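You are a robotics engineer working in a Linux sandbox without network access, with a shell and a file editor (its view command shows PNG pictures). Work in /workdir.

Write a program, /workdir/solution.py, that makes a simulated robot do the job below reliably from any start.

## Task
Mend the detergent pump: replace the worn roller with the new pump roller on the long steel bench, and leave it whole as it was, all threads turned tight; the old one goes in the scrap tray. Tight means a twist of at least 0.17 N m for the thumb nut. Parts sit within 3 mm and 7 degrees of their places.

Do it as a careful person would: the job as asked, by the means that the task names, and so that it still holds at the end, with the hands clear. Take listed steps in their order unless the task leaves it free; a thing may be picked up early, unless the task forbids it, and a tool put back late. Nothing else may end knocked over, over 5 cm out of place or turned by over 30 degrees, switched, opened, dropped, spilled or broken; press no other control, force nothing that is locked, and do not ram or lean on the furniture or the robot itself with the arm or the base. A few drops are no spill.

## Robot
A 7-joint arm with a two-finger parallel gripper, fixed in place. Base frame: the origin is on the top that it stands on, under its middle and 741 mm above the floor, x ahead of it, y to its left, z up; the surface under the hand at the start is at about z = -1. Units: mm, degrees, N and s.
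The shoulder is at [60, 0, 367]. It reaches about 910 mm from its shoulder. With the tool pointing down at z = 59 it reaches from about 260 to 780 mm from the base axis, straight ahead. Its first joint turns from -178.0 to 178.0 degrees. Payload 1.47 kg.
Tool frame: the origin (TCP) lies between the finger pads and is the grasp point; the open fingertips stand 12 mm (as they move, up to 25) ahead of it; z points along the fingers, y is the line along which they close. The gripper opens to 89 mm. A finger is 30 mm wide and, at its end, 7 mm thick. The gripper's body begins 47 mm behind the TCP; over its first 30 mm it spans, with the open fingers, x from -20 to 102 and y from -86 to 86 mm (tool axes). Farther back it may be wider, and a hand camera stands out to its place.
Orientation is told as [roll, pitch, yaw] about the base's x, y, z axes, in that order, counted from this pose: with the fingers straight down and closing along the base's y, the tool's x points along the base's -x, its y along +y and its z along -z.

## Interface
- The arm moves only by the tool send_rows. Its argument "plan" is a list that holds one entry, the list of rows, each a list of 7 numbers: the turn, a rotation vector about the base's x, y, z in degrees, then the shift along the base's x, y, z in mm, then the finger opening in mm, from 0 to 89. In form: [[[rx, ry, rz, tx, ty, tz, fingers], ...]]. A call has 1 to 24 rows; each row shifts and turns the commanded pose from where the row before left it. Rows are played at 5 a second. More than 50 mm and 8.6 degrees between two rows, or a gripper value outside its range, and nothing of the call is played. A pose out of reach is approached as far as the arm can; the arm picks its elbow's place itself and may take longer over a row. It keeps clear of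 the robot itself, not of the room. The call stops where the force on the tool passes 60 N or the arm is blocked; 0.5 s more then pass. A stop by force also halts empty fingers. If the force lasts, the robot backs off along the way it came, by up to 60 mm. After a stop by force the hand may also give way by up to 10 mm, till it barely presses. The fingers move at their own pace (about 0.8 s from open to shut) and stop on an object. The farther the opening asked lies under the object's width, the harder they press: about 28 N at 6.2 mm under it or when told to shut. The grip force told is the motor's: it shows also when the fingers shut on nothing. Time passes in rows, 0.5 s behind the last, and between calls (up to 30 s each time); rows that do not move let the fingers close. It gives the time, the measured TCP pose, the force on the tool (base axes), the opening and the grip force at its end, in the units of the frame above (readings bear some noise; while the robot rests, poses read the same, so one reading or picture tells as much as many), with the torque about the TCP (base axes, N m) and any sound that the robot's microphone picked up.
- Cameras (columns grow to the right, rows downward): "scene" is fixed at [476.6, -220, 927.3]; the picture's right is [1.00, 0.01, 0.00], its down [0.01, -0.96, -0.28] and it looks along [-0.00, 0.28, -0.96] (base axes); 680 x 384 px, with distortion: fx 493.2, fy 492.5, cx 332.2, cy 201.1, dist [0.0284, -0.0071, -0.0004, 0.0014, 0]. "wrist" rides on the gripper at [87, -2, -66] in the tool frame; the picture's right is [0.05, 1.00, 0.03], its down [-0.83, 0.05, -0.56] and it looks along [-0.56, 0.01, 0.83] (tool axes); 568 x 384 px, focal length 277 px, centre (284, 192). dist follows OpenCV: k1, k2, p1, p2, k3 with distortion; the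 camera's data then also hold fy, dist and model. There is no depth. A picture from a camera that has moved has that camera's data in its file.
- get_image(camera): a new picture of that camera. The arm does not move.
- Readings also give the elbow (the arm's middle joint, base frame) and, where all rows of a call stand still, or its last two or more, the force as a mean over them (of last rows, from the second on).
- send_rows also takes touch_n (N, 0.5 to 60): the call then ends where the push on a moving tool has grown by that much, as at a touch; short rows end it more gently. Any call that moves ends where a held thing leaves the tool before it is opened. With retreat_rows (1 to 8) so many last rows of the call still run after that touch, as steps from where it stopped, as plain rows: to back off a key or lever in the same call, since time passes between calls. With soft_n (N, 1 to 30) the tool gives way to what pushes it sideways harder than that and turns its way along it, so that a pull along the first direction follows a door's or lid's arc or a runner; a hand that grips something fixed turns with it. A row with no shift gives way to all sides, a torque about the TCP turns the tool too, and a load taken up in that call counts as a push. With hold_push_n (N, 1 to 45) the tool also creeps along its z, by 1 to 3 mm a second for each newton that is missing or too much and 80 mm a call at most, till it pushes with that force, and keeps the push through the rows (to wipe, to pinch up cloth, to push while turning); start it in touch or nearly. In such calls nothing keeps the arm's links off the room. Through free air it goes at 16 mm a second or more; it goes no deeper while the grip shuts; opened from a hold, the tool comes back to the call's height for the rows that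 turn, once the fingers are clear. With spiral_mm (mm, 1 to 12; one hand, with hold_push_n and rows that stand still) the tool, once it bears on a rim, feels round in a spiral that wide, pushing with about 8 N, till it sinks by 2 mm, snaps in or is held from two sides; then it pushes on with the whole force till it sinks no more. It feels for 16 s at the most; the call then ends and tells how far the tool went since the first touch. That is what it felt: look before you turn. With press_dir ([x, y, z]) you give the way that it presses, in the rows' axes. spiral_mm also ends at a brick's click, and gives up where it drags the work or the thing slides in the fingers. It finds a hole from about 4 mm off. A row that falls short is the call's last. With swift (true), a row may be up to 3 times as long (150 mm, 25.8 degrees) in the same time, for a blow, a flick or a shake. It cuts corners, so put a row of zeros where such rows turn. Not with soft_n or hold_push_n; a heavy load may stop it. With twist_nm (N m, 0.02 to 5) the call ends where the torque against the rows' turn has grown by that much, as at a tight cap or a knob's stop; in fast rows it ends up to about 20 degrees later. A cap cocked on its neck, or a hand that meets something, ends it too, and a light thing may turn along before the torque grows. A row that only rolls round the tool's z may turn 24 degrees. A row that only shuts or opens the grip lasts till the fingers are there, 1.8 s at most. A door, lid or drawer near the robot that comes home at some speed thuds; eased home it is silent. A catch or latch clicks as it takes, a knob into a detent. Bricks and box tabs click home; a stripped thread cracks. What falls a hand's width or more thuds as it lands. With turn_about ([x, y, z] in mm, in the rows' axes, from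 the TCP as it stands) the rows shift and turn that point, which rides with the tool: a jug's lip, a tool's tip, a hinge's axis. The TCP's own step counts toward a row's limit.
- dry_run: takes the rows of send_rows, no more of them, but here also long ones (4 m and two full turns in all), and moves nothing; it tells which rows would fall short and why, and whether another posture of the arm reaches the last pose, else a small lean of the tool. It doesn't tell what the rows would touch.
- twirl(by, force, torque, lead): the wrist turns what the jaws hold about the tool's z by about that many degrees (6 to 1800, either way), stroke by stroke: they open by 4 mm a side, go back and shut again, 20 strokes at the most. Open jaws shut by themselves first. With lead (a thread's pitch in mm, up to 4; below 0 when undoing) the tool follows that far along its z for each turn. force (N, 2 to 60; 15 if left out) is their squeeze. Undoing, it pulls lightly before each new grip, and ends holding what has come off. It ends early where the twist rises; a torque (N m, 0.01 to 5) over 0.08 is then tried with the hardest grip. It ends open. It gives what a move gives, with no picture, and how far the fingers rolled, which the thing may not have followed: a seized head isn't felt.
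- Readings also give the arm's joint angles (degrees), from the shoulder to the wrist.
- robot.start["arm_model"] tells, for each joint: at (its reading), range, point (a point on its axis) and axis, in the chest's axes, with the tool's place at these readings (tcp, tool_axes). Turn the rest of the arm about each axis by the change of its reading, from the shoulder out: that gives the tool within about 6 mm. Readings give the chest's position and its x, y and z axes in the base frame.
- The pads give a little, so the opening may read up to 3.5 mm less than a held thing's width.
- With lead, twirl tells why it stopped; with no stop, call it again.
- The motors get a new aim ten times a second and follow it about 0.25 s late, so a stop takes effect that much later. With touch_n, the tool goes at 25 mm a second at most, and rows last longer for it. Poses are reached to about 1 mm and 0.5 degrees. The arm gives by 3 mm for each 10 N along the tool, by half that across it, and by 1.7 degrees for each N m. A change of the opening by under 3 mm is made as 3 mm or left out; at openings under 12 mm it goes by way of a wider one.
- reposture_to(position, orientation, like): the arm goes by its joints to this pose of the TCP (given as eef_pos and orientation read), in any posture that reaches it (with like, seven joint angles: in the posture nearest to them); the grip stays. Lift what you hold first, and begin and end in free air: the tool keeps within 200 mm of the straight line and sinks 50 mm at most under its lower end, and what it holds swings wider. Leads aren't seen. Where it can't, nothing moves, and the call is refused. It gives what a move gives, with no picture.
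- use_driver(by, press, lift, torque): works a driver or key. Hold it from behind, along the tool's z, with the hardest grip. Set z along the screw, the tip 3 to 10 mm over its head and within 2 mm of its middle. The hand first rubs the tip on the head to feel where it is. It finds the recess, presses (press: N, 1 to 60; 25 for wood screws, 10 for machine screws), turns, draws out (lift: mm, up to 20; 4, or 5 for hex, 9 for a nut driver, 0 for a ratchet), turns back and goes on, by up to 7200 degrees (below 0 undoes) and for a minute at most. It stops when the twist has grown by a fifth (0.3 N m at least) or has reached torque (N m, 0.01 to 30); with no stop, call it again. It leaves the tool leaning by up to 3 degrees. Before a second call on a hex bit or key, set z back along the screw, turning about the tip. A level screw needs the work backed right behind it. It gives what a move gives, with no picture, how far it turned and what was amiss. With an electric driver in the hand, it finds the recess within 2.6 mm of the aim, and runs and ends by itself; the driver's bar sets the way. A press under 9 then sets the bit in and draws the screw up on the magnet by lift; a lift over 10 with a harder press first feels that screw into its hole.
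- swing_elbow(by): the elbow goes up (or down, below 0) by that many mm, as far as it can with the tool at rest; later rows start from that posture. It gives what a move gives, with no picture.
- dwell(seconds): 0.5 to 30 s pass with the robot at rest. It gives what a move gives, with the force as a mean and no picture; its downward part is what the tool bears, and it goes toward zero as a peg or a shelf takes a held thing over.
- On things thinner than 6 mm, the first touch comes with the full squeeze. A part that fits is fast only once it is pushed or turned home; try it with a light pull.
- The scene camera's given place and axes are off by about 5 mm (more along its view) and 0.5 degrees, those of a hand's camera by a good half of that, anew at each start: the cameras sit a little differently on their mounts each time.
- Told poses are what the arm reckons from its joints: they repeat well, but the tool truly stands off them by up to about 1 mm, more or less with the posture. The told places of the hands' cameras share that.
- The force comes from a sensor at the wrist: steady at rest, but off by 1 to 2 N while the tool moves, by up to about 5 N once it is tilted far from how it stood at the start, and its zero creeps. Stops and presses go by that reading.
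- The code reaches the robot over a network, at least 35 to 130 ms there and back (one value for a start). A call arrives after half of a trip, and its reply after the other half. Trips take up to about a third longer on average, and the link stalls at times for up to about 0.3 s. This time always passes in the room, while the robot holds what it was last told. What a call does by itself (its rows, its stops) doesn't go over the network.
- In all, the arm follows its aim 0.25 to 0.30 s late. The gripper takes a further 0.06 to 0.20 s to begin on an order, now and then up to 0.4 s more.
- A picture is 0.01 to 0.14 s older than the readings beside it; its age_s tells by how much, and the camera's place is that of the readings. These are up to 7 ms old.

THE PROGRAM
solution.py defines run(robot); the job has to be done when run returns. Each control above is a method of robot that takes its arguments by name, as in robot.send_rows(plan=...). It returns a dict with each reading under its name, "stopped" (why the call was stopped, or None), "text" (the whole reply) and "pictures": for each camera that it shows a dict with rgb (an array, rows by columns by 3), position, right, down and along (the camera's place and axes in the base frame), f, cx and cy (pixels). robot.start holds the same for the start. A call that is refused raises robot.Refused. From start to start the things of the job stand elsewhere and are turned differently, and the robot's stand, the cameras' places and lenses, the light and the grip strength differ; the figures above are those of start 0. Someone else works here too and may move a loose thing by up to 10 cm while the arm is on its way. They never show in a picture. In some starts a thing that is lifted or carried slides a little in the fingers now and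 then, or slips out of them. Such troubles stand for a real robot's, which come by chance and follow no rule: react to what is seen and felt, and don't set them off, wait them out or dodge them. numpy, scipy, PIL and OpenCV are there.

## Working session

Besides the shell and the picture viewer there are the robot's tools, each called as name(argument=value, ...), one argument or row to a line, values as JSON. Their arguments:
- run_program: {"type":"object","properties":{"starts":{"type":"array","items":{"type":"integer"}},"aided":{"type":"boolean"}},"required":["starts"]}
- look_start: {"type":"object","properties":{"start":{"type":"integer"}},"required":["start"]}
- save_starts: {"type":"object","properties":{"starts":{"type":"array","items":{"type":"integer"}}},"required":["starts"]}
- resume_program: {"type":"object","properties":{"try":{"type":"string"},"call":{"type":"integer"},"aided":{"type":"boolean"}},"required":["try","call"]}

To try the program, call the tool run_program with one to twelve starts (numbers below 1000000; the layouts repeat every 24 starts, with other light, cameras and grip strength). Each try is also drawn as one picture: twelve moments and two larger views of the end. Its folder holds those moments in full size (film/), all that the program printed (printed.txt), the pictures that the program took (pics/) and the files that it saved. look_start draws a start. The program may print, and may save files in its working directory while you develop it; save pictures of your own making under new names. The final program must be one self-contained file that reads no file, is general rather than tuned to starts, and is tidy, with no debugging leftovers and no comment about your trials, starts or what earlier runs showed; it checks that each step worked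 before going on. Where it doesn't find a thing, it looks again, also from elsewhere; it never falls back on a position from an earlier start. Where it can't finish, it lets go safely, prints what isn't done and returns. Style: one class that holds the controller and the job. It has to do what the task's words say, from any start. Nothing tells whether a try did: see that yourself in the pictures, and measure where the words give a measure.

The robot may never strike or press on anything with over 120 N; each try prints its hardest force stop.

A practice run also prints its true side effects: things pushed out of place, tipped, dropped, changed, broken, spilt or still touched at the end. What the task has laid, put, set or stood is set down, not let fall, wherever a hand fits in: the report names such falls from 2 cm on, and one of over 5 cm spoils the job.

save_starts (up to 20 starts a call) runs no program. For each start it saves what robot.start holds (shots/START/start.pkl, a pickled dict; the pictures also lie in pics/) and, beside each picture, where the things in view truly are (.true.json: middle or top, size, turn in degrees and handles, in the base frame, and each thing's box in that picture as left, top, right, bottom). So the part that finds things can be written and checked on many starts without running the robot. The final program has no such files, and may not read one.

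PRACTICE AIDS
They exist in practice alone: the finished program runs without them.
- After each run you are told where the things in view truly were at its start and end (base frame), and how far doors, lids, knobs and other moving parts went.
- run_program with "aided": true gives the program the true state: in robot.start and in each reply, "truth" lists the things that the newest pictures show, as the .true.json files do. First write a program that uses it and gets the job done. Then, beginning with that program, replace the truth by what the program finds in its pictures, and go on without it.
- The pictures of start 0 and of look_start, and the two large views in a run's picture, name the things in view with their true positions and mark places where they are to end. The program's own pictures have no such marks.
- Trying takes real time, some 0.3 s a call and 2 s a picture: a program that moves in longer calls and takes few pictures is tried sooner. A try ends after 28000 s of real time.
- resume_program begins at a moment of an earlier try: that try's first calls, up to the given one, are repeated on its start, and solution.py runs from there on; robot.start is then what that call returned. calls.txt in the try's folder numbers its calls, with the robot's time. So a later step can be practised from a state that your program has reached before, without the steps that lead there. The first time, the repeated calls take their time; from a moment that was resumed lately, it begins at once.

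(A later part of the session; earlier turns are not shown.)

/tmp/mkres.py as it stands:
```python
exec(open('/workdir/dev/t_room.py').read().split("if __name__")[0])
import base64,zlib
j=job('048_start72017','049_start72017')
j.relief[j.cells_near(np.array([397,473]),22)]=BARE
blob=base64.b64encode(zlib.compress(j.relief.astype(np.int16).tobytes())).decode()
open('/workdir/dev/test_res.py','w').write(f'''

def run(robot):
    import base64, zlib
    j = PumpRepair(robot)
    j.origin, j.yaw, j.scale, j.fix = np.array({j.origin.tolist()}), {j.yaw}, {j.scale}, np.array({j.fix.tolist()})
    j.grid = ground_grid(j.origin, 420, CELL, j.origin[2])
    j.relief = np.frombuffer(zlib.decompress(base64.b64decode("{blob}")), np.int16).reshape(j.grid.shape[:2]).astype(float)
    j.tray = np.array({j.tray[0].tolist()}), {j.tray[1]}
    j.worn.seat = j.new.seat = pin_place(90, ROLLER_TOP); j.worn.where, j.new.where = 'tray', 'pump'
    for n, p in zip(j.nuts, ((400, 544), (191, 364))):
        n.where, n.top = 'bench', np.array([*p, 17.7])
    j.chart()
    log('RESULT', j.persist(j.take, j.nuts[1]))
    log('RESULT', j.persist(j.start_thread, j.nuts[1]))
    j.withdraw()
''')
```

```bash
cd /workdir && cat dev/p8_room.py; cat dev/t_tilt.py; cat dev/test_res.py; cat /tmp/mkres.py; cat dev/test_drop.py; cat dev/drops.sh; cat dev/mk.sh
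```

```text
    # ------------------------------------------------------------ room to move

    def pump_cells(self, margin):
        x, y, _ = np.moveaxis((self.grid - self.origin) @ rz(self.yaw) / self.scale, 2, 0)
        return (np.abs(x) < BASE_HIGH[0] + margin) & (y < BASE_HIGH[1] + margin) & (y > BASE_LOW[1] - 2 * margin)

    def floor_under(self, place):
        """The height over the bench at which a small thing would come to rest there."""
        x, y, _ = (place - self.origin) @ rz(self.yaw) / self.scale
        if self.cover.where == "pump" and np.hypot(x, y) < COVER_RADIUS:
            return (KNOB_TOP - KNOB_HEIGHT) * self.scale
        if abs(x) < BASE_HIGH[0] and BASE_LOW[1] < y < BASE_HIGH[1]:
            return BASE_HIGH[2] * self.scale
        if self.tray is not None and np.all(np.abs((place - self.tray[0]) @ rz(self.tray[1]))[:2] < TRAY_HALF):
            return TRAY_FLOOR
        return 0.0

    def cells_near(self, place, radius):
        return np.linalg.norm(self.grid[..., :2] - place[:2], axis=2) < radius

    def map_bench(self, views):
        self.grid = ground_grid(self.origin, 420, CELL, self.origin[2])
        self.relief = relief([corrected(view, self.fix) for view in views], self.grid)
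        self.relief[self.pump_cells(12)] = BARE
        self.chart()

    def chart(self, without=()):
        """Works out, for each level, how far each cell is from whatever reaches that high."""
        heights = self.relief.copy()

        def stamp(cells, height):
            heights[cells] = np.maximum(heights[cells], height)

        stamp(self.pump_cells(0), BASE_HIGH[2] * self.scale)
        for x in (NOZZLE_X, -NOZZLE_X):
            stamp(self.cells_near(self.on_pump([x, NOZZLE_Y, 0]), NOZZLE_RADIUS), NOZZLE_TOP)
        for x, radius, top in ((0, COVER_RADIUS, KNOB_TOP - KNOB_HEIGHT), (0, KNOB_RADIUS, KNOB_TOP),
                               (STUD_X, NUT_RADIUS, NUT_TOP), (-STUD_X, NUT_RADIUS, NUT_TOP)):
            if self.cover.where != "pump":
                top = STUD_TOP if x else HUB_TOP
            stamp(self.cells_near(self.on_pump([x, 0, 0]), radius * self.scale), top * self.scale)
        if self.tray is not None:
            across = np.abs((self.grid - self.tray[0]) @ rz(self.tray[1]))[..., :2]
            heights[np.all(across - 10 < TRAY_HALF, 2) & (heights < 80) & ~self.pump_cells(0)] = BARE
            stamp(np.all(across < TRAY_HALF, 2) & np.any(across + 5 > TRAY_HALF, 2), TRAY_HEIGHT)
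        for part in self.parts:
            if (part.where == "bench" or part.spot is not None) and not any(part is other for other in without):
                place, yaw = (part.top, part.yaw) if part.where == "bench" else part.spot
                for x, y, radius in part.discs:
                    stamp(self.cells_near(place + rz(yaw) @ [x, y, 0], radius), place[2] - self.origin[2])
        self.room = []
        for level in LEVELS:
            taken = ndimage.binary_fill_holes(heights >= level) if level > 45 else heights >= level
            taken[0, 0] = True
            self.room.append(CELL * (ndimage.distance_transform_edt(~taken) - ndimage.distance_transform_edt(taken)))
        self.room = np.minimum.accumulate(np.array(self.room)[::-1])[::-1]
        self.heights = heights

    def room_at(self, points):
        """How far each point is, sideways, from whatever reaches up to it."""
        level = np.clip((points[..., 2] - self.origin[2] - 4 - LEVELS[0]) // 10, 0, len(LEVELS) - 1).astype(int)
        cell = np.clip(np.round((points[..., :2] - self.grid[0, 0, :2]) / CELL), 0, len(self.grid) - 1).astype(int)
        return self.room[level, cell[..., 1], cell[..., 0]]

    def note_block(self):
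        """Maps the tall things near the wrist as larger than they looked, so that the next way keeps off them."""
        self.aim, self.aim_axes = self.position, self.axes
        if self.room is not None:
            near = self.cells_near(wrist_places(self.aim, self.heading, self.lean), 150)
            self.relief[near & (self.room_at(self.grid + 150 * UP) < 15)] = LEVELS[-2]
            self.chart()

    def clearance(self, places, heading, lean=0.0, load=None, opening=None):
        """The room left round the hand, the wrist and a carried part, for each place of the TCP.

        Spare room at the wrist counts for more, as its discs already hold a margin.
        """
        places, axes = np.atleast_2d(places), tool_axes(heading, lean)
        discs = hand_discs(opening or max(self.jaws, self.reading["opening"]))
        sag = np.interp(lean, (LEAN_BACK, min(LEANS), max(LEANS), LEAN_OUT), (0.4, 0.0, 0.0, 0.6))
        discs[:, :3] = discs[:, :3] @ axes.T - sag * np.outer(discs[:, 3], UP)
        load = self.held if load is None else load
        if load:
            yaw = heading + (self.twist if load is self.held else 0)
            foot = axes @ self.grip_point(load) - load.height * self.scale * UP
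            discs = np.vstack([discs, [(*(foot + rz(yaw) @ [x, y, 0]), r) for x, y, r in load.discs]])
        hand = self.room_at(places[:, None] + discs[:, :3]) - discs[:, 3]
        wrist = self.room_at(wrist_discs(places, heading, lean)) - WRIST_RADIUS
        return np.hstack([hand, np.maximum(wrist, 3 * wrist)]).min(1)

    def best_pose(self, tops, point, liked, costs=0.0, shunned=(), leans=LEANS, turns=range(-180, 180, 10),
                  least=-np.inf, **hand):
        """The roomiest way to bring a point of the tool to one of these places: room, place, heading, lean.

        The tool leans no more than it has to for its reach, or to get by something.
        """
        tops, poses = np.atleast_2d(tops), []
        easy = np.array([self.easy_heading(top) for top in tops])
        for heading in liked + np.array(turns):
            enough = np.full(len(tops), 35.0)
            for lean in leans:
                places = tops - tool_axes(heading, lean) @ point
                room = np.minimum(self.clearance(places, heading, lean, **hand), enough)
                usable = (np.abs(wrap(heading - easy)) < WRIST_RANGE) & reaches(places, heading, lean) & (room > least)
                if usable.any():
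                    merit = np.minimum(room, 12) + 0.3 * room - costs - 1e3 * ~usable
                    merit -= 0.03 * abs(wrap(heading - liked)) + 0.25 * abs(lean)
                    merit -= sum(12 for other in shunned if abs(wrap(heading - other, 180)) < 25)
                    best = merit.argmax()
                    poses.append((merit[best], room[best], tops[best], heading, lean))
                    enough[usable] = 2.0
        if not poses:
            raise RuntimeError("the hand cannot get to a place")
        _, *pose = max(poses, key=lambda pose: pose[0])
        log('pose room', pose[0], rz(-self.yaw) @ (pose[1] - self.origin), wrap(pose[2] - self.yaw), pose[3])
        return pose

    def free_arc(self, place):
        """The widest range of headings through which the hand can turn there."""
        headings = self.easy_heading(place) + np.arange(-129, 130, 6)
        room = np.array([self.clearance(place + 35 * UP, heading)[0] for heading in headings])
        runs = ndimage.label(room >= min(12, np.percentile(room, 50)))[0]
        arc = headings[runs == np.bincount(runs)[1:].argmax() + 1]
        log('arc', arc[-1] - arc[0], room.min())
        return arc[0], arc[-1]

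    def travel(self, place, heading, lean=0.0):
        """Goes to a pose by the lowest way that is clear: up, across and down, by feel where it is tight."""
        place = np.array(place, float)
        if abs(self.reading["joint angles"][2]) > 50 and abs(self.lean) < 5:
            self.fly(self.aim, self.heading)
        turn, tip, stages = self.turn_to(place, heading), lean - self.lean, np.linspace(0, 1, 25)
        for height in np.arange(max(self.aim[2], place[2]), HIGH + 80, 8.0):
            way = [np.append(self.aim[:2] + t * (place - self.aim)[:2], height) for t in stages]
            if height > HIGH or all(self.clearance(point, self.heading + t * turn, self.lean + t * tip) > 8
                                    for point, t in zip(way, stages)):
                break
        self.rise(height)
        self.go(way[-1] if reaches(way[-1], heading, lean, 10) else within_reach(way[-1]), heading, lean)
        if np.linalg.norm(place - self.aim) < 1:
            return
        if self.clearance(place, heading, lean)[0] > 3:
            self.go(place)
        elif self.play(self.line(place - self.aim, 5.0), touch_n=8.0):
            raise RuntimeError("something is in the way")

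    def free_spots(self, part):
        """Places on the bench for a part's top, and their costs: near the pump and away from other parts is best."""
        self.chart([part])
        tops = ground_grid(self.origin, 240, 8.0, self.origin[2] + part.height * self.scale).reshape(-1, 3)
        tops = tops[[apart(top, self.origin) < 240 and apart(within_reach(top), top) < 0.1 for top in tops]]
        costs = 0.1 * np.linalg.norm((tops - self.origin)[:, :2], axis=1)
        for other in self.parts:
            if other.where == "bench":
                gap = np.linalg.norm((tops - other.top)[:, :2], axis=1) - max(*part.discs[:, 2], *other.discs[:, 2])
                costs += 0.3 * np.maximum(60 - gap, 0)
        return tops, costs

    def reserve(self, part):
        """Picks a free spot of the bench where a part can wait, and tells the room there."""
        tops, costs = self.free_spots(part)
        tilt, twist = (self.tilt, self.twist) if part is self.held else (0.0, 0.0)
        room, top, heading, _ = self.best_pose(tops, self.grip_point(part), self.yaw - twist * bool(part.period), costs,
                                               leans=[tilt], load=part, opening=self.gape(part))
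        part.spot = top, heading + twist
        return room

    def clear_spots(self):
        for part in self.parts:
            part.spot = None
        self.chart()

    def share_bench(self):
        """Reserves spots for all that comes off the pump: small parts first, unless that leaves too little room."""
        parts = [part for part in (*self.nuts, self.retainer, self.cover) if part.where == "pump"]
        for order in (parts, parts[::-1]):
            self.clear_spots()
            if min(self.reserve(part) for part in order) > 8:
                break
        self.chart()
exec(open('/workdir/dev/t_world.py').read().split("if __name__==")[0])
o=pickle.load(open('/tmp/w5.pkl','rb')); j=make(o); j.cover.yaw=j.yaw
vs=[getview(f'/workdir/runs/053_start120005/pics/{n}_wrist.png',j.fix,31) for n in (369,372,375,379,382,386,389)]
tiles=[]
for sel in ((0,1),(0,1,2),(0,1,2,3),(3,4,5,6)):
    views=[vs[i] for i in sel]; t=time.time()
    L=colour_lumps(views,'black',j.origin,160,KNOB_RADIUS); print(sel,[l.round().tolist() for l in L[:6]],time.time()-t)
    for k,l in enumerate(L[:4]):
        t=time.time(); s,top,ax=j.fit_tilted(j.cover,views,l+8*UP)
        print('   ',round(s,2),top.round(1),'tilt',np.degrees(np.arccos(ax[2,2])).round(1),'to',round(bearing(ax[:,2])),'yaw',round(wrap(bearing(ax[:,0]),180)),'mid',(top-ax[:,2]*COVER_HEIGHT/2*j.scale).round(),round(time.time()-t,1))
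        if len(sel)==3 and apart(top,(262,-587))<10: tiles=[overlay(v,[placed(cover_outline,v,top,ax,j.scale)],3,160) for v in views]
sheet(tiles,3)


def run(robot):
    import base64, zlib
    j = PumpRepair(robot)
    j.origin, j.yaw, j.scale, j.fix = np.array([246.72, 496.02, -2.15]), 55.46, 1.0195, np.array([1.3, -1.26, -0.56, -0.17, 0.05, 0.25])
    j.grid = ground_grid(j.origin, 420, CELL, j.origin[2])
    j.relief = np.frombuffer(zlib.decompress(base64.b64decode("eJztna1bI83y9/t3XU9MTExMTEwMBoPBxMRgYjAxmBhMDAaDwWAwmBgMiBgMBoPBYNasWXPMMbdZc5vzR/BMdXV1Vc/0vL8mmf1euxvyOpn5UF1dXVX9+vPaSd0pkO+Re0V60H8fgmc9KdCZwv+fjeCxXaCixzBQA6UKv7pX0yJm4O+9uW5MC7LyYO4HTk7UafDvjdoGugseB2LWpYghZnpq9kfIhrzNev2RzAzUMCBmo4m51cQ8qEd1HfByEaj4EfR2Zr8UpoToeTC88DMHamSIuRHEPAbELLWKH0PPzH7qQbHCtKCGlpiVsDGvP8vSzLz+9CPTPkmy4iOFNFRjQ8xcLYync13Zde79mcMTEvMS6DKwMkDMulJi+rHp0KQCTwZ4gVEJxqWHSokB9cwcloAY8mOImHXFV7hn5nCk1CBCzHXFNgbUM3MoksTcGmLiveRevSCCx8ScmPl120fVq7vqiemVTy4xpz0xvRIF0TUmZtYT0ytV0sa8/vTE9EqT6onplUu9jemVV0TMpSWm7SPq1W0xMRPVE9Mri2hUmgbEnPbEdFjVr94UkzI2BomZdeSoekVVx4pffkFMhvyYE3XVE9NpXQfXatPqFQJeBg4xbZ+TXklCYjZ6ZtuGkJehIWaoemKa0rjQeYa8pWsbC2lDwMvAzpVGmphJz0ztGitQ/tetdX5ku8yAhRkbYuBbXAX+bztHcnzKzwwT0x4zclSaBGrS71V9nUFOSWJef9q0MkjMLNBJY8z0rBQRejLXrXq/FMG71LyAmvjM3rrkFYxCa3WrK+p5XGprbKJRqeelu8Kct9uAlju9lkPE3LbCDMVjpg34vZKWeHJ6osJCLm51dfydrkQkYm615WlKeM1oVDpt4JPB1+bPjiejt0OuXBuzCRFz1xA14PUOLTGnjRAzMMRg9HBwhMQUqx9EL+Y2YOXOzpXA7hAxcZ2mqhXmU5Hn2wwxyCjxEk8M6DCZKValvDbE3Bkbwz4v39sEM5IYyKiq3/OFT6TVCaQnSYfJTP416LuAF/Bd4JUPxra4Hm9TzEhiptqTqdvOjDQxuDoxyvBZh8nMZXDlLxO/Gf8+IQfck25jfeA03yXL+c0r9D6RmJNGxiX4FjgaZSPmUAW8pDGD/9PcCHkhK3KTgZhiq1fJQl+iST+G1j/r+Q3YD52pM5VlbBqZkSbc85K8mPT5ETBT7XkeOHOlZs5Xsrd7+DpT51oY7Qd6rrxZJhTTBVpuhX2hWEy2OAysFlbJjJxdt30mj0fAy+vP3ET7zwNe1kbEya2Itci5ENkbmldn+bRJyow0n8DzHar9IGa/IzS+HpSU6zLXVgaImdsIS5iW22BmgpG7+9zrApPUOWl2ubPrrmufmbkMRbgxjrcwkZWNWgQCZhb6fhil1poj0J3OYdo4kbt85y09jpFVQMygMmKqIzn+u9f9CXXpKjjDkBk7MEQAHXAPrUJfWKFHvFZSI529BPGPvLxQrLRKYqoblZLWMTfGv0uL8x6qlvr7r4wfyp4L3Ee9k7FLO2d/sxZCQBX/lPa5FFvHPrn8B1laeHSdqAsz060iz2KSuPINI/Cd/rz6LVE3damZmZrMWMqnI2ouLTcgeARHq2sT5w1fuY2j8M9166Jkb3BUcq7EvfbfXoIR+TiJod/dK10TJnPpyNbguHXpjFVIzcbEYtyrdlNA2V+X9MyqKqZglKURZxbJ/rxXj5qYiyNlBji4MIysgrNzpU7sVdkYZpCWlRa+YmWuHV29sfaBpwqrnmfaNsk4GnktN3qNGV8Bt7B64Ubcf2P/Jw3Fv3TPUPmIqeqcQF752BLj5vNt7A4Zb4GOMdq7Mv4KXv8rM5+m+TOOPsjK0J6fpf6Z4jIDc+1lXgzm2TIzSIx7fcFnBl4m5nWjkG6cn4ZCuJITXs2pblYNxHC1UzgD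VBJTbRRyP7TSjCwDStBiSGbuTM4LjzdwlebaW1gGVkTG8kbOTyz4DOTF9+g0OOfus8eKxLebPidgJcmTkez/6H8fTCfynSbm+EamlY3SUYXaKmBiqpmhWK7roUhmKMKr9O89XF0ZB3YFlkj+DDMSJMZ9XttnBLJrgBhJ6qn6MeL70MpUvT62D1oJYpCKy4AJ8Ph4rZFWJweWmYWmxh0JRmaUmYizjf7LncmRw8fx1lTXoc10zJh22+oCL0pBPtZUySjbj/p//0ciat7U7kjHJdCVqIMFqzHXdmYq1qZp1jrQXudInev4y1L7xPQuSjEzE/t8zFEbOY+N9buPTfQP1J3+QEjMUvEeBMgLrrq9/sDtf/R5gT0oJy2Mml3RWvu4WZghD3cRYWZguBhZZny8TLVmDjFtf3sS2ETwWpYiqguMwDrt3DKDI9RnQMzLkXcEuBazoCud/8jMABnXNq/hwTCzsDt3YpbMwMxi2M4oy8vY4WVm5iDdoYWqt5EYYAZi12BhXn/+0av6c0sQ6EsT04WRtE0BMWeGmUtdX4jUPJgdri4NM2h3mBk4v8iM0nEKsie8fkTcMC/N1UZnE2V5w20YcZ71rX8sMcAMPhMoelRfgZV5Mc86XqE/MzDMAD9TYWnuNTOYq0czKfJo0H/GbDycRSAzPk8GqWmuOjqb5ErRTtsPoAGI+av/BwEtpK9AH0c7LnG+3dquEN3qDCpk5lYwc2aYofEKIlrEDEXqkZmhmti4m5+Ytr83iS0h/rxyiAHPBaj5q8C6oL351sx8WFt0fKJ1azlzkswQH/fam0FmBpYYYIajNhS743jtyENM29+YpawdHDtW5llbWWLmR+GsiYj5NsQca2+jK5v9Aj+5s20cne7svIkygeGZQ0PMk9bSvoZyNweCGGKm7e/qiurU4Oi4mhqYedHxzT+ByNv9Rxz7V3D784iJAVGuA9VSu8ysBDNoTYgZ+Bd4AS94a86fzPbFtaC2v51frmfOq1Uq+C4vJnvqj/rtOfqeGNC1M7LQTz4786CfhZYGIl1oY7ZaGLtpsrdDUYVnchyRg3shpyG5a+dLQMzsiKN4KKbE/elWMyOr2ogZqvVCXi6C8X8/vEEVmslNxIgJ9y0DZlaJ32QWWYM6ZsmME2Jm4sSBH3Q1Af6Fn7bB3/OAlvlenMGofRk5IykQkxaPnol17mPXjfBglc6iujVzJ5jpPAhmSPDTU+ADPwd/FyYS3F1FeQl75HB/HBHY2WES+/gx6kbkIdzqmTRlWmHuDD3vIThzXOX2YOZMT6YCoe1vEa8oL2FihjpCDUzIWhFlswcH5tG2v0mXdBvKXFnrGA3aHtoh7V6R3Ky4RYeJCdsXn4UBjexaKTCDFS6SMOTlOKtQknTj5DrRTArPGrJC3mPbR5pNyrNu4fddB9bKQK74WLnrqcTLvnzvZsTer6x7lNHbe5Pbsi9dVGR81z8aSQ31c9BbmYhsjZmxPFn7DR2HZK43Z21iVq/8XauuFrZ+he1Lep4uPm9mqJkJ8cjWj0vcz+HWEiP5uTMVjNOMXeC6ovy8UA8ApoZ5oRXWffn21QjzpKgW6crmia/tWgH3cbhR5yY/707kvdAVaPubpEvyEjejjtPQvJa+MX/34+IFO98hMVeKeXFrRDaGF4oDMy+DPeUF99bJzguJXi+Zaft7NS2yL5IXGJGkdSFiyL7Izgz8O5v2Se1yJXlRZkWg2DuNjm4ccoWrRWFewO7IHlQ3lhd4TbTrcTY7k9VzqF7u/KiIdelFcjt7y2yoa3UqPJgoL8VG8TaYcf1dmiE3ewyHJSJGriQBLzyjRrKUIYZnlb765yRhNWqznVd88bqelyok66aRlxtnRs1/2MJTtX3W1X7stKuM59jEt/KtNzaxl84xSM6NNhFeZFepgWPhpzYamuVTqN+DaqTHU3d5+a1YbR9LGcm8O5eXO2NbBiocY58KJb33TOHslJipf27aTV6+A0Ygc7jdo6hO1w4xPMN2vV3pQ7p1jvHvDPVs9EqZ/VbXN/Hl17WfK3eIvFCe5o2YX0vvUf7OTpW7Npf03iemoo28nnqJUR5r2P6M+pfmpe2jqFJ+XhYmn4Gi69LGz3LUH80ML+wR1fU93PlcV+wLeC8uL38Vqu3jKqPoeLRwMmDGMcSkz5cwf2YsZlv1fQsV4aV9+4IjEt3+q/612l9mNrpuzeXlTvAiiXFrYdP9XorPl4n+ZVW+DJjmNAgRQ7f3kZmo/xLlZWS9VmlhqEdDmhdDxMi1qHqI8UV42z6/qN82XzjMx78dOcLsSubFzYjFV9As6cRSk1Z1P3JiOegPVf9NohHeLvgvqCRi9svGyBl1mBdfZwZ8lZwjpfMSnuvW00Mzykt3VplfVBZi9iGel8QLX103xouvlLwg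MfHchGM58bwMC2dBdtm+IDG/Y4mhcclf4d0thSN20r64q71w/t2oKWZNMzdJOzRm83RpzMpvG7rNCyiJmL+WmLaPMpuiETvydylSR/YkvO7rdg8qt0MjdeQgbvJYGt8KdVc8XtKHJea/jt8i5037QcyZnVNLXtwMO6648M2iq+g3RbygZcjHTJf9F9aH+uMwQ5K8dH9MkiuCvOI4CM2ox3pMmiX+3pYjhnmhz6AM7PTXdn88Qklihuq/Cqn5rzjWfbAwJyaeQr5tNH+3mRwklxdeq0zPifCNR22fVb8+FDPD+eX8eD28VL2/4LnpgzjX1GD9eXgW3AQzfLWJUcytSPOX98F/YREzuI+DzF78reobkaplhnLCV7ozL55vlxe6BtkyS1RBD2IU4oV7dCa9337xghpqNjg2g7T8qXV32irfm3iZOPlRQ+Prcq1x8m6b8tiKrDJyj0smZqxGKcTsIy8gOGbKv/uj9Tu0I3D1qu7d/XsGTBXuTjItdA2K7EpMcyTuejlRY8duRz+lq+tH6eI6ORDup1r3Z1b1CUofcTivcZrLiww/q2gOL1LDs6ZxwtrT/vi78cpXh1Fe1TAjs725lwqrCDEyizz/8QwdYuK++36OR4ei6Hya15KKveMo17jMXcLCx+B/vi/ju+eleUlmKBMmjzDqS+9xarOnkl/lRu6yrG2ndzzsVaeWEQ+kaEblqV6HhLWEkbUvacS4vEy0/5RMa29f2taykl3oQUjMqd4zb6CoXjaJmCgv0wRfF9Tbly6oKmJAMBLBqmSWPF45J+I5WtJY2NuXLgj3Ia7mvfL0rZJ7R4yFhUl6996+dEG0Y19Zya5V6V0f3MrtLNWt0Yq1bq5PH4Oq6NPs61kVRwxFdeE2W5e0eXwXK2KPVTIfpuh7ZKeFa8/g56y8RFcEel7aU1VVZ0NrOeI/yR1ZsnZb2OcVpMPTqcmPAdVbCy1rW935UZZXhTP0erWlM0EM75IIO4NXvQ+Fv7tYfl768civb/UZqIkORnhFMJcJbMzc7npeJTG+7svpfYp6/yWLPhXsi0u5NpRxU9enyTnIeaB5oOpr6N3uyyPLS3IuaJSXfeg03bQ+NS1uf7Q6uxrBKARx/TMFHs2FulTL4P9q8zZ8uxkVsS+9BxPVp/rQrMCO9O4jeZnZZXz2qRiDIPp7qZmBf6tixr3yI2th8tqXnhifiBf/o/nGpp1Cal6Cf5P3hg0zg8RcVnJ9wt1/x/p22rX3VSD1vER1H+KlbM8rZuZFE7O1u5e7oiszD5hZ6CtFlqbs+kG4uxhWK+aL1/UrAvFCC/Nkzg7XWJZjZqeAGLQzfmZo7jo08yTye5clLY3PfynCS29d/PrQPsyb5YUfKctM0siE8yKYweB4MdfU0KPs2+T/ZH+EN8urel6y6TzBh6mvh9Hcib/Q6DSPMJP3feUKUvb9AHpe8ug54OXdENNc1ysiZmDjdWgPiBm6N5+dkby4OXbJr+p5yaMPTcyuYWLObdwOdlZaiBFpXtiHCfNC8Zfk3oo9L3lFxIDP0SQxK7EbF41P8Aj1rVrl/GRft+70nuI9L3mlTOxua2yMS0h9xNCOfzQ6ATHU5Qwev7S7jmb9Hj5efN2twq/qeckjOMs4V6J7JDN19u4kTkhAC8XyIBoD/gvvI5n2br74C41HPS9VCs7XzlgZOltVxGPSNVcknjHJFYOF9maImbR3i/ovEzEewaPQXRHWss6UfE2f8Z1fUOlPxFCMs4ldDsjvlXaGbQz7vosMx5HMCwj7cUIuzrni14RXkNo4//sn7A7xYdassbNXuLdBHTkPSAxxIy1N/qoU9l/gJ+aFiKHurcDLwFodd0Tq8xnyaKSeLTNh1ZUlg7NrEHq4yAtxc53jE+nKYxc70NShRfKCxITrD9rZ2Xj/9WyyqX7rVaCnQHXmVJ2ZMQJoAQtDluZaXXt5eYg5juRaBPB+o71+uZJf6TyrnpeiQkvj5uDV1cOIvIozRbE88HB9Xgt0EX9QccSUUXi/9V5FBD7Nu4LVw3p/804VVxMAMeEZEXcSB2Lc14Z/zv6Z8qdsXUN6FVXV/EhazsUKJMjd20I+cu/hJ100U6KfcSTrealTMNZXe37ZxpzHvGvy/hT5Pgs+B3tOS6+3iTN3nIp2mS4v7PhyZrJk6F45MqFlqOazzhTvlZK+E2mvciL7Uq0PfKpjsGeh3/Uru39OlZ8FdmxmZtnuWrbqx6XKVYd9AcHVoxWBlV1BQl7A0lzHzrPzC72lE0Ujobt+0DNTnTAeXL19QU1FdDfr+lExnWpvaS6YObNZVj0zVapeXngHtvqvGBIzcfZ8wzGqZ6YqYSx0WBMvWI9Pq0h4xeqduwAxY1sRSczg+mPPTBWqlxfqaoaCzyjbe8gVRnP4Z1ojR4/m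TPGq1kTbHqV6H7icquXFdy3Q23VXqbPsg5Um2kVQRvqIzQuzLiGJOdF7PAE15T/7WFX1eKS80T/KrqvS26VVhQchuJ8qn2Bt/DwYm7hzzczQM9NR556ZIhrknB/RzhH+Z+MjQw8znMWbNwM8SbiKQAJeIPMcd3LCnAp+LsYHwf8+N/vI9cwUUXb7oswfzP2MvoLuxfuHIQ45DlPP99iYUWmtiYHPg0oFyvaDR07sPHtm8sgmPTO5lc2+xNMRf8/QrOcMLDF1HD+OSDg6kee7Vvh5LpswCsn1yZHN2+x94OzKxos/BuwjxPc+dcSPpZCZO7HqvVZrMzLxs85Nxa5c7RzbOpWemWwqwwuKfJWkca2+mCAJRiM3/wqZWZv7cH5GORZsZ6hiBW73zKSrPC/yWUnPqWed6vUH+mu96+orqPN8UJ/ez6CVCe7Q6BJDq5Q9M8kK+6VJz0p7ryxEVeldvqidZeVDZxDC7c8YYpAZis9cmHUmfGTSr2tnVB5e0saTLGe5OmJeFFqWMC9ITFx2MMcN56HsP7fKqV878CsrL+XPH+0eWlVHzZ3DCzDyEtzGHkqvP3cpGeVUGSWZCdf1q5p9rn1UHl7KnztmpvyR70L25VPrWfeoQCUzgz33lrbGDskJ9w7pmXGVhZekmG4eTe3O51UQg7y4FuZT/wQiapIqVygiBDV1c8tNNLe492dYw0zx3epmw8RM/H6vWbVTPgvzpfVtqMGuW9LOXOscv42IOvPYdGrXtc88x9YzA8rCS1X2RaqansoPEQtDvHwb6wP3Pzv+DGYQbxxm3A7Cfl7obFV5FvZPWdaP6sqQqYqYhwgx31rw04dhJuoDXwtmsu9vqo68XoUyeNvgBVSOGLj66KE86x4DH4aVX1q/rT/zpmfbH3p8cpm5Fsz4FbU1VWZ87ZvatC9lJasit5qYL80KdKb4ZXbiIP8XWNrpW88RZjYxzJzoHKvzGB/4OJnJls/QJV6onvYucjxPAS+/DCkflpgva2Pede/yp+DWVrmrlLcxVVFIC2REUNWB+/jxZUNkGY+6x4ubtYt6VI/qSXsvsI/YtyXnl77vXXu/L3qmjdQ8hZjZxDCzML1JKH8mbGmOi5nsvHR5PgmsPCqwMLiXAnkwxA3YHYrXQE+TF/1c7CaaPjYtzAolVVKC3F3ljoeZbONR3dkI9elb+L/ADc6/gRlga+swg9T4iJnrFUrqtAZRJPgZuJHn6BiY2Wd/N4u+xPz6W3u9FLF50sygnwyrCPehCI37PnNTFyM7DV+ocKeJw2cm63x6uKe8kL6MF/Ou59x461GPXlvDC4xRu4CZN+vRhH3qhakIp/WmiR6dzsXqE+iwmcnOSxH/pa4cqaJ6U7j7IFobXM3eahvzogWPvWli7r3E4NoBRIJ5lZL69M11BQs+q31mMA+g+m44Wf3dYtedjro7oxmuKFEU+NNoKywMEkMVTtF3QGIwl5z33EBmLnSlHD6vXWa4KlhV2heH/JdkGorbCcxe6JYHBDTgWgFQg+sINCbRKuaDmXH5RcRw52jk5sIQM2udGc5L5h070vaRyqJs69NlxpWh6iIzIPBhcMWA1imRFyQGZ0/b2Dw9sjEnNrsT51DoB09bHptGzi6Wsut12UyS7LwUv9bdZQbiMJ9iZfvLEkPzJtglyJ9BQ9V3FzYnWGqsfRrqJtI8M9PQvqe8d0cZS5PHvpS7zkPFPljXmPm0meKUc/Wso8Fka3YiPsOC6ttrXXfr8oJ+DNiXhfaB22EG84zkZ/KOL8V7/Q2t/9JEBGaoSFw52xXJvCu69a7/wqM7dR9iBvOusKvaWhMzsXEZ/H+hfZuF9TybHZsmJjPNHX/CzOTPD2iSF/leXZpnYxTmTaxm0/+fJpMctBXMbHQ3kRtdEQfEQC0l5NDMBDE4Z8KabdqLsjlmxjaT0SVmaPfkIGamuXyapnnB9+vWiESeypvICX6349OL9YNxFwZk5saueV4ZYsCbWZpRCPuJ8G4tp87eTM0w4/IivRneP3ximJllzo9tgxfQoENWBuZBOzE3ejOZV+D/bg1LO73WBBFhmGk/mDp/fP1ar1PiPpYrPTZhDvmZ2BmKVg6aY2ZqR6SRXvNyLQ3tMzUUo1O6HzzM1AGmPh+1S+veL2aPXYj60prTk86v4sgMsAM2hnsVYW4F5pETMWhpqGabiKEu1SMbG6k3U2+sCUBeBuZW+GzjEci50yzxiNrmpUsCKp7Fd/zSZMBYRWMSjVWPHmaQmytFdf4rm0HOWVdTveIE93GVf53MoM0YG17glu+3Ey2N3C1zmnBEPS/ov8D/L2Y04kdwBftLrG/jfBtGpSctlxl8FXYSgT5sVHfAVgauIjAzFn2l62Jmav1ZWC+OzpZcyT2/Z2oY89zj5oUyrIAZ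+NelBatrnzUrMOMmD/hD2xvgA7P6wnNt0pX2Zi6NH0zMwCPcH02uHVTNzMTOmkc6fjFN9WqlpRl46wqPlxe4wk+KiHn2fjusRPk2vu+nFT1+q5A5HzPY7x57Fkk7g1YGicGciLqYGVtexvr6TXV30PTXUY17OEYMamt+tG/izCuiZWeyyKNjE70GKymvFFkauO/MrGTDbSaGM/WqZGZgvBGaG01SRqSophGb1POSVZ8BHV96ZEK9mQqVd3PP1oxNnBG8sdW31LcT7QzFgWl3uKknt7MaZiaKfV78OV8d8tS8mu/JsoLU8+KKmPky86U3M+fempmTywzV32IfYqzYpj75lDc+NXvy8GdUw8zY8DIxu+ZOYuZIcWKPme7peQHl3w0QfRrqUwRxmTcdv0FmturOYQa8Gbi1Mt1eudsVVxrMvPnA5ZgZmREJeVE6Vpj9Hcfa7rmRvGPm5db2es6/V+2XqXWi6mwYn95NxO/RVB4kdaC5suvZYG8w/3cW2pESVJaZiZqKKIzyeLBJYl4mDjHHx4vcqRa7a5bZ3/jDrlXSPdsUZtai2yvNssM9gkll9lugzMyxicKMc+3nfmIsDPNyjPZlo268+9SW05ugBSN9WHvgZ+bK9nqlsQluATEzpxcjqygzE8ELxleyz5FOxIiEPXv2kZcqoxR1dKoHbmi2TWsMccysjV/DHfXmina+jb5zEWZGNv+GVxmzvlZ6MGhhsmbYdWllcKCqZAbnuNXywuPTu87ohPmTnxkkZmUyaJamKg4emXt3ZC7SGWIsiAHlycaWvKB9abcDTDHhqmqekbhJvWsPmFYnd5oY6qh3Z3dTIfEaJfxEezjRbhm+9y/iA/P684nxfLO9bmQ9GFx/ys5Ld+wLH1P5Pnj1iOZMSA32huBHac1JvkLudrAwtQZxvIDyMzMRxJzk9GHIwowU7xGb9JquVSryceXv51vNTun55K57c9120pwMs/R8j9DIkpcZmbmLdibLuRs7Hsxwr3nBY8tDTBu0oJiYZ0PLo8kJzvtOp8EVlDur5KHGzY3KYmlcDyZbjUeXeeH11HRFO4s1qzeT9QlzpmcTCX5y9qDM9i3OTT4EznLzMoN7P0lmThJeOxIxmLEYkfanx5T/W6U/Jxxvb0Nvdt3g2WTPbPX/eZg519UHJ4pyusFq5GUmj6WhVSTXg9lvXrIo6beoSQEvMIfCKm2K691lHpuwHwTGZyZ2njzJzUw4czeuXpYiOHJEqrOG+tjFWVmgnekJjL1o0MJgVA/tTHydP+nCdLCnnyf2Wub3ZzDi61ITHd8pR532f+h5qU/ICvGy06MR94d4MzaF5ttUrZL8npem4lZqKnZxyjs2RWsEXGbg3aSF6XlpVsQLRmretPdLxDwYfyaJmZXJhHAjNHzF89sZqhKQVfly5jlz5khZvJOelyqF1SlfJhsC1yplTG/rxIHD/WMhGoyZM+EocBlmKG4+MbbEHZuIF8ylycbLvnu8XRNaGLj1boghZramqzTOm8Lr6BtdgXuhV76iceByzIBGghquRpo5I1I6C72FqU8feoR6N7UqVH8LutO1cZx78aMwMxjWmy5sRvCFXqekyu0qmKE4DXMzC3kw6e8QR9VxdtOvRhT15U4i77YPOebroccsbcyP7iWCt5eaGczVu7SdgmEfpyqYwZ5yzExeXnxjEsVw2j7z+ym5svTpMPNuVrblbJz0o37EfUvTRWSliVlYYqB/fRXMgMaK9q3Kzot/TMq6atnLL7emkmooP+zK9rOHF6o8kJ7wpa74vxIW5lSoCmZQeXiBmZffwnQvS6br4vmQS8y7idDsNDM7JxcCKxDodpiZle5fdGX6uoJ9OTF9IU4qZiaPL+u3MD0vefUSIkGKOpF/2kwa1lbbG96RciOYWZmOV1jnhBW4cP+J7vlaDTP5XxUeeXpeiiiJF9SX7cAY7hpBcT34GXtD0K4HV4aYla27nZveRaAq7Ewxz0O+ZtDzUkj+Kn/Wp+kN8S08GszPI2KeDDHXATG0h9OV7aqHa00Yo6H9b3F8Kt5NJEuHBr+U4GzQ81JAabyAvkzvGbQ0lN+Jr4aR6dGOTjQ2YbUMEQPRGfhLdQdUe3tWkJnivKCoC53qecmtLLyAmBmuinsxfTufRB9GYOZWUX0VMoPvwDFg7NgJxJwrqn6E+7MyU8VIQq/tI8D5lJUXEO+RwREbYmZr9xeEtaVr68/cmK5Xt7bq4MKsHpwF1xxGJ8rpxffLwkwx+8K9l92V6+5amCr36ahO21zH5HagAVEuMO1IeW+sjDs2gc0BWqh3J74WLM08NzP57YvkRAo/rbsWpovE5OMFRJX+rp7FXAvYwU7SLjP46KXpPw63z8yKE68vwr3jxHlTXvsiSaE/+IhS0gPunqra1aUL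+ox8D+7vuTXjE86bri0zN2bVklYoMT5Da5TEDLwO+8T4mSnCC7HS9lnLr+nBEBMV50I8m9VtytRjZnDv5Eszb0JSeFWbz9Ek1gfO0pEs+vx9ZIXOxeESA3rWeyGQJ00V2ysxNt3ZnTLgGZemb9FC7EJJ69FwO8zM4Oh4mRTYl2O/5PaFvbdz7avQXBvjwNhZb+kQE89M3kjbfvOCXUKPgxjZrxyZuTP+zK1lBiv9iZhwT4iJ4noV7gwxOCL7wuehm5X61YmIeVbUvxx2vUVmbmx8Zu0Qg53RZHbnqV7blszQvOb4eDlsYnamO/DWVvc/2wjNg2ZmY5m5Mv1elyKLnFaezvX6JNtj6ll0TLzgjPE4iPlQ1E2Pdu15tlG9jbUz2GPr0vR5hVcvTMdXJMadI8B4lLVmvYvdYPILq47z9HLrqv4G3+B/6n/6X/eRnWJisMZyZ3f+YmZu7OrBpckZXzjEYO1ttJY4a6/ww+AFNDbVwG0fR1n9q/6n4oh5M8QQKbTi9Gz6dz4Eo9GN8GfgVXPF+zeRjQlbGKxFyrI+eRjjEWhs+1O0fSTlxcS43Oz0zBr3oqR7dnZlm/2ZGxsHvrGvXSrcNXmpo3nhtRTsmZlOzOHZl8OobfhXgYgYZmZnYjEfOrvzxWTrPeuu5E9ip4y1WDvgd10bP3geOUM4b0qvXDtMXg6DGKaGuaEaf8jS+1JYScm7mlIXGsygiTJzrWdPl6JvPelMYZ+rrMS0fXbKaqyIl3BOxr4LuZH3EC+YC4H+DHHzKOSzM1h7u4ycHZppw+0s3ez234MJ83I4xIDI2sj7MEvv9eeXzgd+s/mduG/To7E1GJ9BZnDWvfb0s17omTbNm5LO3aHxMlKcodH2MVUtHp9ef/4oJOaXFhHzbmIy2K/zQewweG12b8LdksMWZmn2TE47gsOx3j5e9v+3IKq/6q8gBvWteHR60czwGiXWH0hmNnpd0n1XmjelfXq2DvJdF8frwrzs9/fyiXnZqT/qj/Fl/qPw77eNyQAxlO+HxCTt9XNlZtppn35YvMhau8PlhW+D54vMvAe0fBli8DHcY3sniHlO2OsHZ9rReVNYh8MLaWR8/EPlxdVOfL//aGb+mLHpU+cA7+y+PI+aGNx9LkoMzrSj86aoDokXju8eCy8uMcDMH+3/fltLQyvboK3NhggzgyvbWfZ1ORRejsV/SRNYmdef32a/ZGSG94p7Evkzbk/pW9PlKk2HxIvPf9nvb1ZEfxQw81thhdNXiBhZrSKJuTO5M2nvfki8jEIRO/mt2u8e35zAA/6PQn8GbQzyQjvzbFW4m8SDgny9G1txm6T95wXk2hdZJcNdmZqvJehGTd23s/8tMvOs3L5GsH5wqyN6aTpsXpSlJW3vjjrULi9/bIQG9KU7BHONv1t3AL0h7jLal0OJ8Pp5gcdOFKnZWoL27csf5wjYm8HVJp5dPene9eFe0n7tTwZAfH6Lz74MQrzQHgzNHe+sc7UuX9a2IDMvDjHZ9uEp3zGvKSVluPj8XTk/IgvTZN1193hh4Xi0c8akrK8tsrNtG3IjLO5jSeMRiolpzsZ0lxefshNTfM/1JuXyEo2uJPMCumh4VNovXvJpH8alsrzMTPfspog5ZF6oK2fbR5EkIkIlxPvTVgSwj9eigx2H9lHdJ8ZnX7C6katJ/LysdZ4v1E5AT9K5J1O+iLp9vupX961MNIOOvF2ODoA/7PKy1itqY3Wluy+BTisgRul60kOoeyqjbhMzNN3SmAeXF8rfxcdx3XVt1l+xHn2kVnpkuzT9mcoIZpc9McNOer80iw6PSNH6ANff5V4X1L8Aa9IvKyCmij0fDkFdJUZ275T2JSkf06WFeKmOmENZVSmnrv7e4JXBfjdjq/B4FPVeosQQL1lyEZOPqKcFNOjo7w0eFe6BKnlJy69bx9iXZUlilGPtjlldtbR0VENLSjT6679+kpeV4KWsjemFGqZWYbd7XGOHmHC+lF/R8aj7xJSfyTWjrloY3u3JnR2hJroHTpL/FbUv3Samirl/M+oyMWT7iJmJop1P8d+Z2WvZ//ooL+lVW+2pO7ykZcp0dUwaGUtC8Tq0MuQBT4wffKJXAaax2ShMzIXpJdlNdcn+3Sdm43V1niSJ4QwY3GMB6UFeIOsFmYnroyl56SoxXeEFq93CNUyuujomESG0+zbcM9GjEPs0RMzI9EVPYubCZDy0/b3ijq/tY0ABMTcqmZiu9sgYWf8WrQzWA4xtZhR6xUPryawSRqah5aWLxHTHv8K6/Y2605VL/ud0sQsPjkFk/SQxJ5aYQcAHHjt5vsBMfBd5sERdJqbtYyCBbeGdmHzqnoWhPs0UcyErMzXMzMwINDXxO/x5Fvi3K82M/13RFnWRmG75VkiM3PEtLGVs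e9tHSiIvV+79RMRMTX731MyNyDZOtX9zaSJ2cVZmqF9VLTFlszOR4G4Qg+QSMTcJs6VBh9bv3b67HNVF3xc7V8+sleHRdKLvo3hd3LtXux9X+b135p2yeGzrkJj4Z5KVaZ+Z+L51RAz3rkYrQ+MpPLJMzWgYVri/UhV7NVWTQVqVmJibVGK6wUy4jwfugiyzqIbGyqDV4d2SsEIAGEpboa7uO5bfRwVzjtM7WTajuYhVnepuiklnqhvMhPu+uOvSaH+IGbxvYsYo4uVCyfiu7zOq6TJPUefy79QVXlxiwMpsUvchaJuZZF5olWCgZ0Uze7UmIhYzNTsFcYTX9zlV5OeOKuOlO8TIUWmme8icpPbCaJMZX1+p8HPw8YGdW9MrOXoHkisCPr+yPDFV7aDSLV5o3gZCYmbaynTTzmTto4pHptTEUkPCSMxE7y3FK0gLT61J2WudfSezNHWLF/kbNtUdoWedZaZI3120J2hp4BbOksaamAuxIpCl53U76lJ/NWT3Qvx+UYR0lIGGppkp2qeZatZISAx5cMTLIlNf/WPUleiOSMQsBTHw79D4jl1hBjsdlunrzdniY83LMninueBlbtQzE1UyMSRiBn+K73PQBDOyM2bxvruUYwW3l5aYhUPMud4hqL5vsv9CH3zhjUlQPSrcTuqMgRGa+piphhcUfR+M210EfIR5ORd7BPWKCoiZax/QFy3H/Exihnr7RddbmJmqK4wxul4VL6yl48G4vMA56fuAxAu7Xiy9KyxKyQ4IfBaTmUmmJk8fH8p2CVdOl+UFhDEo6cEwL12LfnRLp8FZmuuYedz6SvTq+NZ1iZnkmFW+XmFETPW8UEwhjheaz/5/yhr01A==")), np.int16).reshape(j.grid.shape[:2]).astype(float)
< truncated lines 202-212 >
...049_start72017')
j.relief[j.cells_near(np.array([397,473]),22)]=BARE
blob=base64.b64encode(zlib.compress(j.relief.astype(np.int16).tobytes())).decode()
open('/workdir/dev/test_res.py','w').write(f'''

def run(robot):
    import base64, zlib
    j = PumpRepair(robot)
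    j.origin, j.yaw, j.scale, j.fix = np.array({j.origin.tolist()}), {j.yaw}, {j.scale}, np.array({j.fix.tolist()})
    j.grid = ground_grid(j.origin, 420, CELL, j.origin[2])
    j.relief = np.frombuffer(zlib.decompress(base64.b64decode("{blob}")), np.int16).reshape(j.grid.shape[:2]).astype(float)
    j.tray = np.array({j.tray[0].tolist()}), {j.tray[1]}
    j.worn.seat = j.new.seat = pin_place(90, ROLLER_TOP); j.worn.where, j.new.where = 'tray', 'pump'
    for n, p in zip(j.nuts, ((400, 544), (191, 364))):
        n.where, n.top = 'bench', np.array([*p, 17.7])
    j.chart()
    log('RESULT', j.persist(j.take, j.nuts[1]))
    log('RESULT', j.persist(j.start_thread, j.nuts[1]))
    j.withdraw()
''')


def where(j, part):
    t = things(j.robot.get_image(camera='scene')); trace(j, None, None)
    t = t + things(j.robot.get_image(camera='wrist')); trace(j, None, None)
    name = {'new roller': 'pump roller', 'cover': 'pump cover', 'retainer': 'roller retainer'}.get(part.name, part.name)
    out = set()
    for x in t:
        if x['name'] == name and x.get('centre'):
            p = rz(-j.yaw) @ (x['centre'] - j.origin)
            if name == 'pump roller' and any(apart(p, pin_place(a, 0)) < 6 and (part.seat is None or apart(p, part.seat) > 8) for a in PIN_ANGLES): continue
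            out.add((tuple(int(v) for v in p), x.get('tilt'), round(wrap(x['yaw'] - j.yaw))))
    return sorted(out)


def run(robot):
    j = PumpRepair(robot)
    rng = np.random.default_rng(int(abs(robot.start['eef_pos'][0] * 10)))
    j.survey()
    free = j.cover.spot[0][:2].copy()
    j.new.seat = pin_place(90, ROLLER_TOP)
    for part, count in ((j.nuts[0], 5), (j.new, 3)):
        if part.where == 'pump':
            j.persist(j.set_aside, part)
        home = part.top.copy()
        if part is j.new:
            home = np.append(free, home[2]); j.cover.spot = None
        for k in range(count):
            trouble = j.persist(j.take, part)
            if trouble:
                log('TAKE FAILED', trouble); j.persist(j.recover); break
            j.fly(home, azimuth(home))
            try:
                j.travel(*j.best_pose(home + np.outer(rng.uniform(90, 200, 3), UP), 0 * UP, rng.uniform(-180, 180), leans=[rng.uniform(25, 45)], least=8)[1:])
            except RuntimeError as e:
                log('TEST travel', str(e))
            j.note_release('lost')
            j.play(j.rest(8))
            j.go(lean=0.0)
            log('DROP', part.name, where(j, part))
            trouble = j.persist(j.locate, part)
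            log('AFTER', trouble, part.where, where(j, part))
            if trouble:
                break
    j.withdraw()
r=$1; shift
for s in "$@"; do echo == $s; grep "^DROP\|^AFTER\|^MISHAP\|^turn up\|^release\|^TAKE\|^TEST" /workdir/runs/${r}_start$s/log.txt | sed 's/, ((-[0-9]*, -\?[01], 1\?[09][0-9]), 0, -\?[0-9]*)//; s/((-[0-9]*, -\?[01], 1\?[09][0-9]), 0, -\?[0-9]*), //; s/((0, 2[0-9], 5[0-9]), 0, -\?[01])//; s/^release \[.*\]/  rel/; s/\.0 / /g; s/\(MISHAP.*\) \[.*, \(.*\)\] .* @/\1 z\2 @/' | cut -c1-95 | tr '\n' '|' | sed 's/|  rel/ >/g; s/|turn up/ ;/g' | tr '|' '\n'; done
cd /workdir && cat dev/p?_*.py dev/log.py > solution.py && python3 -c "exec(open('solution.py').read())"
```

```bash
cd /workdir && md5sum solution.py /tmp/solution_053.py && cat dev/ed.py dev/log.py dev/final.py && cat dev/t_world.py | head -50 && ls runs | tail -15
```

```text
09315346582140468dccf0faad9fdd69  solution.py
09315346582140468dccf0faad9fdd69  /tmp/solution_053.py
def sub(name,old,new,count=1):
    import glob
    p=glob.glob(f'/workdir/dev/{name}_*.py')[0]; s=open(p).read()
    assert old in s,(name,old); assert count!=1 or s.count(old)==1,(name,old,s.count(old))
    open(p,'w').write(s.replace(old,new))
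def redo(name,func,new):
    import glob,re
    p=glob.glob(f'/workdir/dev/{name}_*.py')[0]; s=open(p).read()
    m=re.search(r'^( *)def '+func+r'\(',s,re.M); ind=len(m.group(1)); rest=s[m.end():]
    e=re.search(r'\n+(?=^ {0,%d}\S)'%ind,rest,re.M); end=m.end()+(e.start() if e else len(rest.rstrip('\n')))
    open(p,'w').write(s[:m.start()]+new.strip('\n')+s[end:])


def log(*a):
    f = lambda v: np.round(v, 2).tolist() if isinstance(v, (np.ndarray, float, np.floating)) else v
    for name in ('log.txt', 'trace.txt'):
        with open(name, 'a') as o:
            print(*[f(v) for v in a], f'@{CALLS[0]}', file=o)


CALLS = [0]


def trace(j, part, options):
    CALLS[0] += 1
    r = j.reading
    with open('trace.txt', 'a') as o:
        if part is None:
            print(CALLS[0], 'pic', r['eef_pos'], r['orientation'], r['opening'], file=o)
        else:
            print(CALLS[0], f"t{r['time']:.0f} n{len(part)}", np.round(part[:, 2:6].sum(0), 1).tolist(), round(part[-1, 6]), options or '', '>',
                  r['eef_pos'], 'e', np.round(j.position - j.aim - part[:, 3:6].sum(0), 1).tolist(), 'o', r['orientation'], 'F', r['wrist_force'], 'T', r['ft_torque'][2],
                  'g', r['opening'], 'j', [round(a) for a in r['joint angles']], (r['stopped'] or '')[:70], file=o)


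def things(reply):
    t = reply.get('truth', [])
    return t['things'] if isinstance(t, dict) else t


def log_truth(j, reply):
    if j.held:
        near = [x for x in things(reply) if j.held.name.split()[-1] in x['name'] and x.get('centre') and np.linalg.norm(j.position - x['centre']) < 70]
        for x in near[:1]:
            log('  true hold', x['name'], j.axes.T @ (x['centre'] - j.position), 'tilt', x.get('tilt'), 'lean', round(j.lean), 'turn', [round(wrap(v - j.heading)) for k, v in x.items() if 'turn' in k or 'yaw' in k])


def log_lost(j, part):
    t = things(j.robot.get_image(camera='scene'))
    trace(j, None, None)
    t = t + things(j.robot.get_image(camera='wrist'))
    trace(j, None, None)
    log('truth', sorted({(x['name'], tuple(x.get('centre') or ()), x.get('tilt')) for x in t if part and part.name.split()[-1] == x['name'].split()[-1]}))
import glob,re,ast
s=''.join(open(f).read() for f in sorted(glob.glob('/workdir/dev/p?_*.py')))
out=[l for l in s.splitlines(True) if not re.match(r'\s*(log|trace|log_truth|log_lost|np\.savez_compressed)\(|\s*self\.heights = ',l)]
s=''.join(out)
open('/workdir/solution.py','w').write(s)
tree=ast.parse(s)
for n,l in enumerate(out,1):
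    if len(l.rstrip())>120: print('long',n,len(l),l.strip()[:60])
names=set()
for node in ast.walk(tree):
    if isinstance(node,ast.FunctionDef): names.add(node.name)
    if isinstance(node,ast.Name) and node.id.isupper(): names.add(node.id)
for n in names:
    if len(re.findall(r'\b'+n+r'\b',s))<2: print('unused',n)
print(len(out),'lines')
exec(open('/workdir/dev/t_room.py').read().split("if __name__")[0])
import pickle
def make(o):
    j=PumpRepair(SimpleNamespace(start={'eef_pos':[400,0,300],'orientation':[0,0,180],'opening':36,'joint angles':[0]*7}))
    j.origin,j.yaw,j.scale,j.fix=o['origin'],o['yaw'],o['scale'],o['fix']
    return j
def prep(o):
    j=make(o); vs=[getview(f,j.fix) for f in o['far']]
    j.map_bench(vs); j.see_tray(vs,j.origin); j.see_part(j.new,vs,j.origin,330)
    return dict(o,relief=j.relief.astype(np.float32),traypose=j.tray,new=j.new.top)
def world(o):
    j=make(o); j.grid=ground_grid(j.origin,420,CELL,j.origin[2]); j.relief=o['relief'].astype(float); j.tray=o['traypose']
    if o['new'] is not None: j.new.where,j.new.top='bench',o['new']
    j.chart(); return j
if __name__=='__main__':
    from multiprocessing import Pool
    with Pool(2) as p: out=p.map(prep,pickle.load(open('dev/trays.pkl','rb')),1)
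    pickle.dump(out,open('dev/worlds.pkl','wb')); print(len(out),sum(o['new'] is None for o in out))
050_start72017
051_start72017
052_start72017
053_start120000
053_start120002
053_start120003
053_start120004
053_start120005
053_start120007
053_start120010
053_start120013
053_start120014
053_start120017
053_start120018
053_start120021
```

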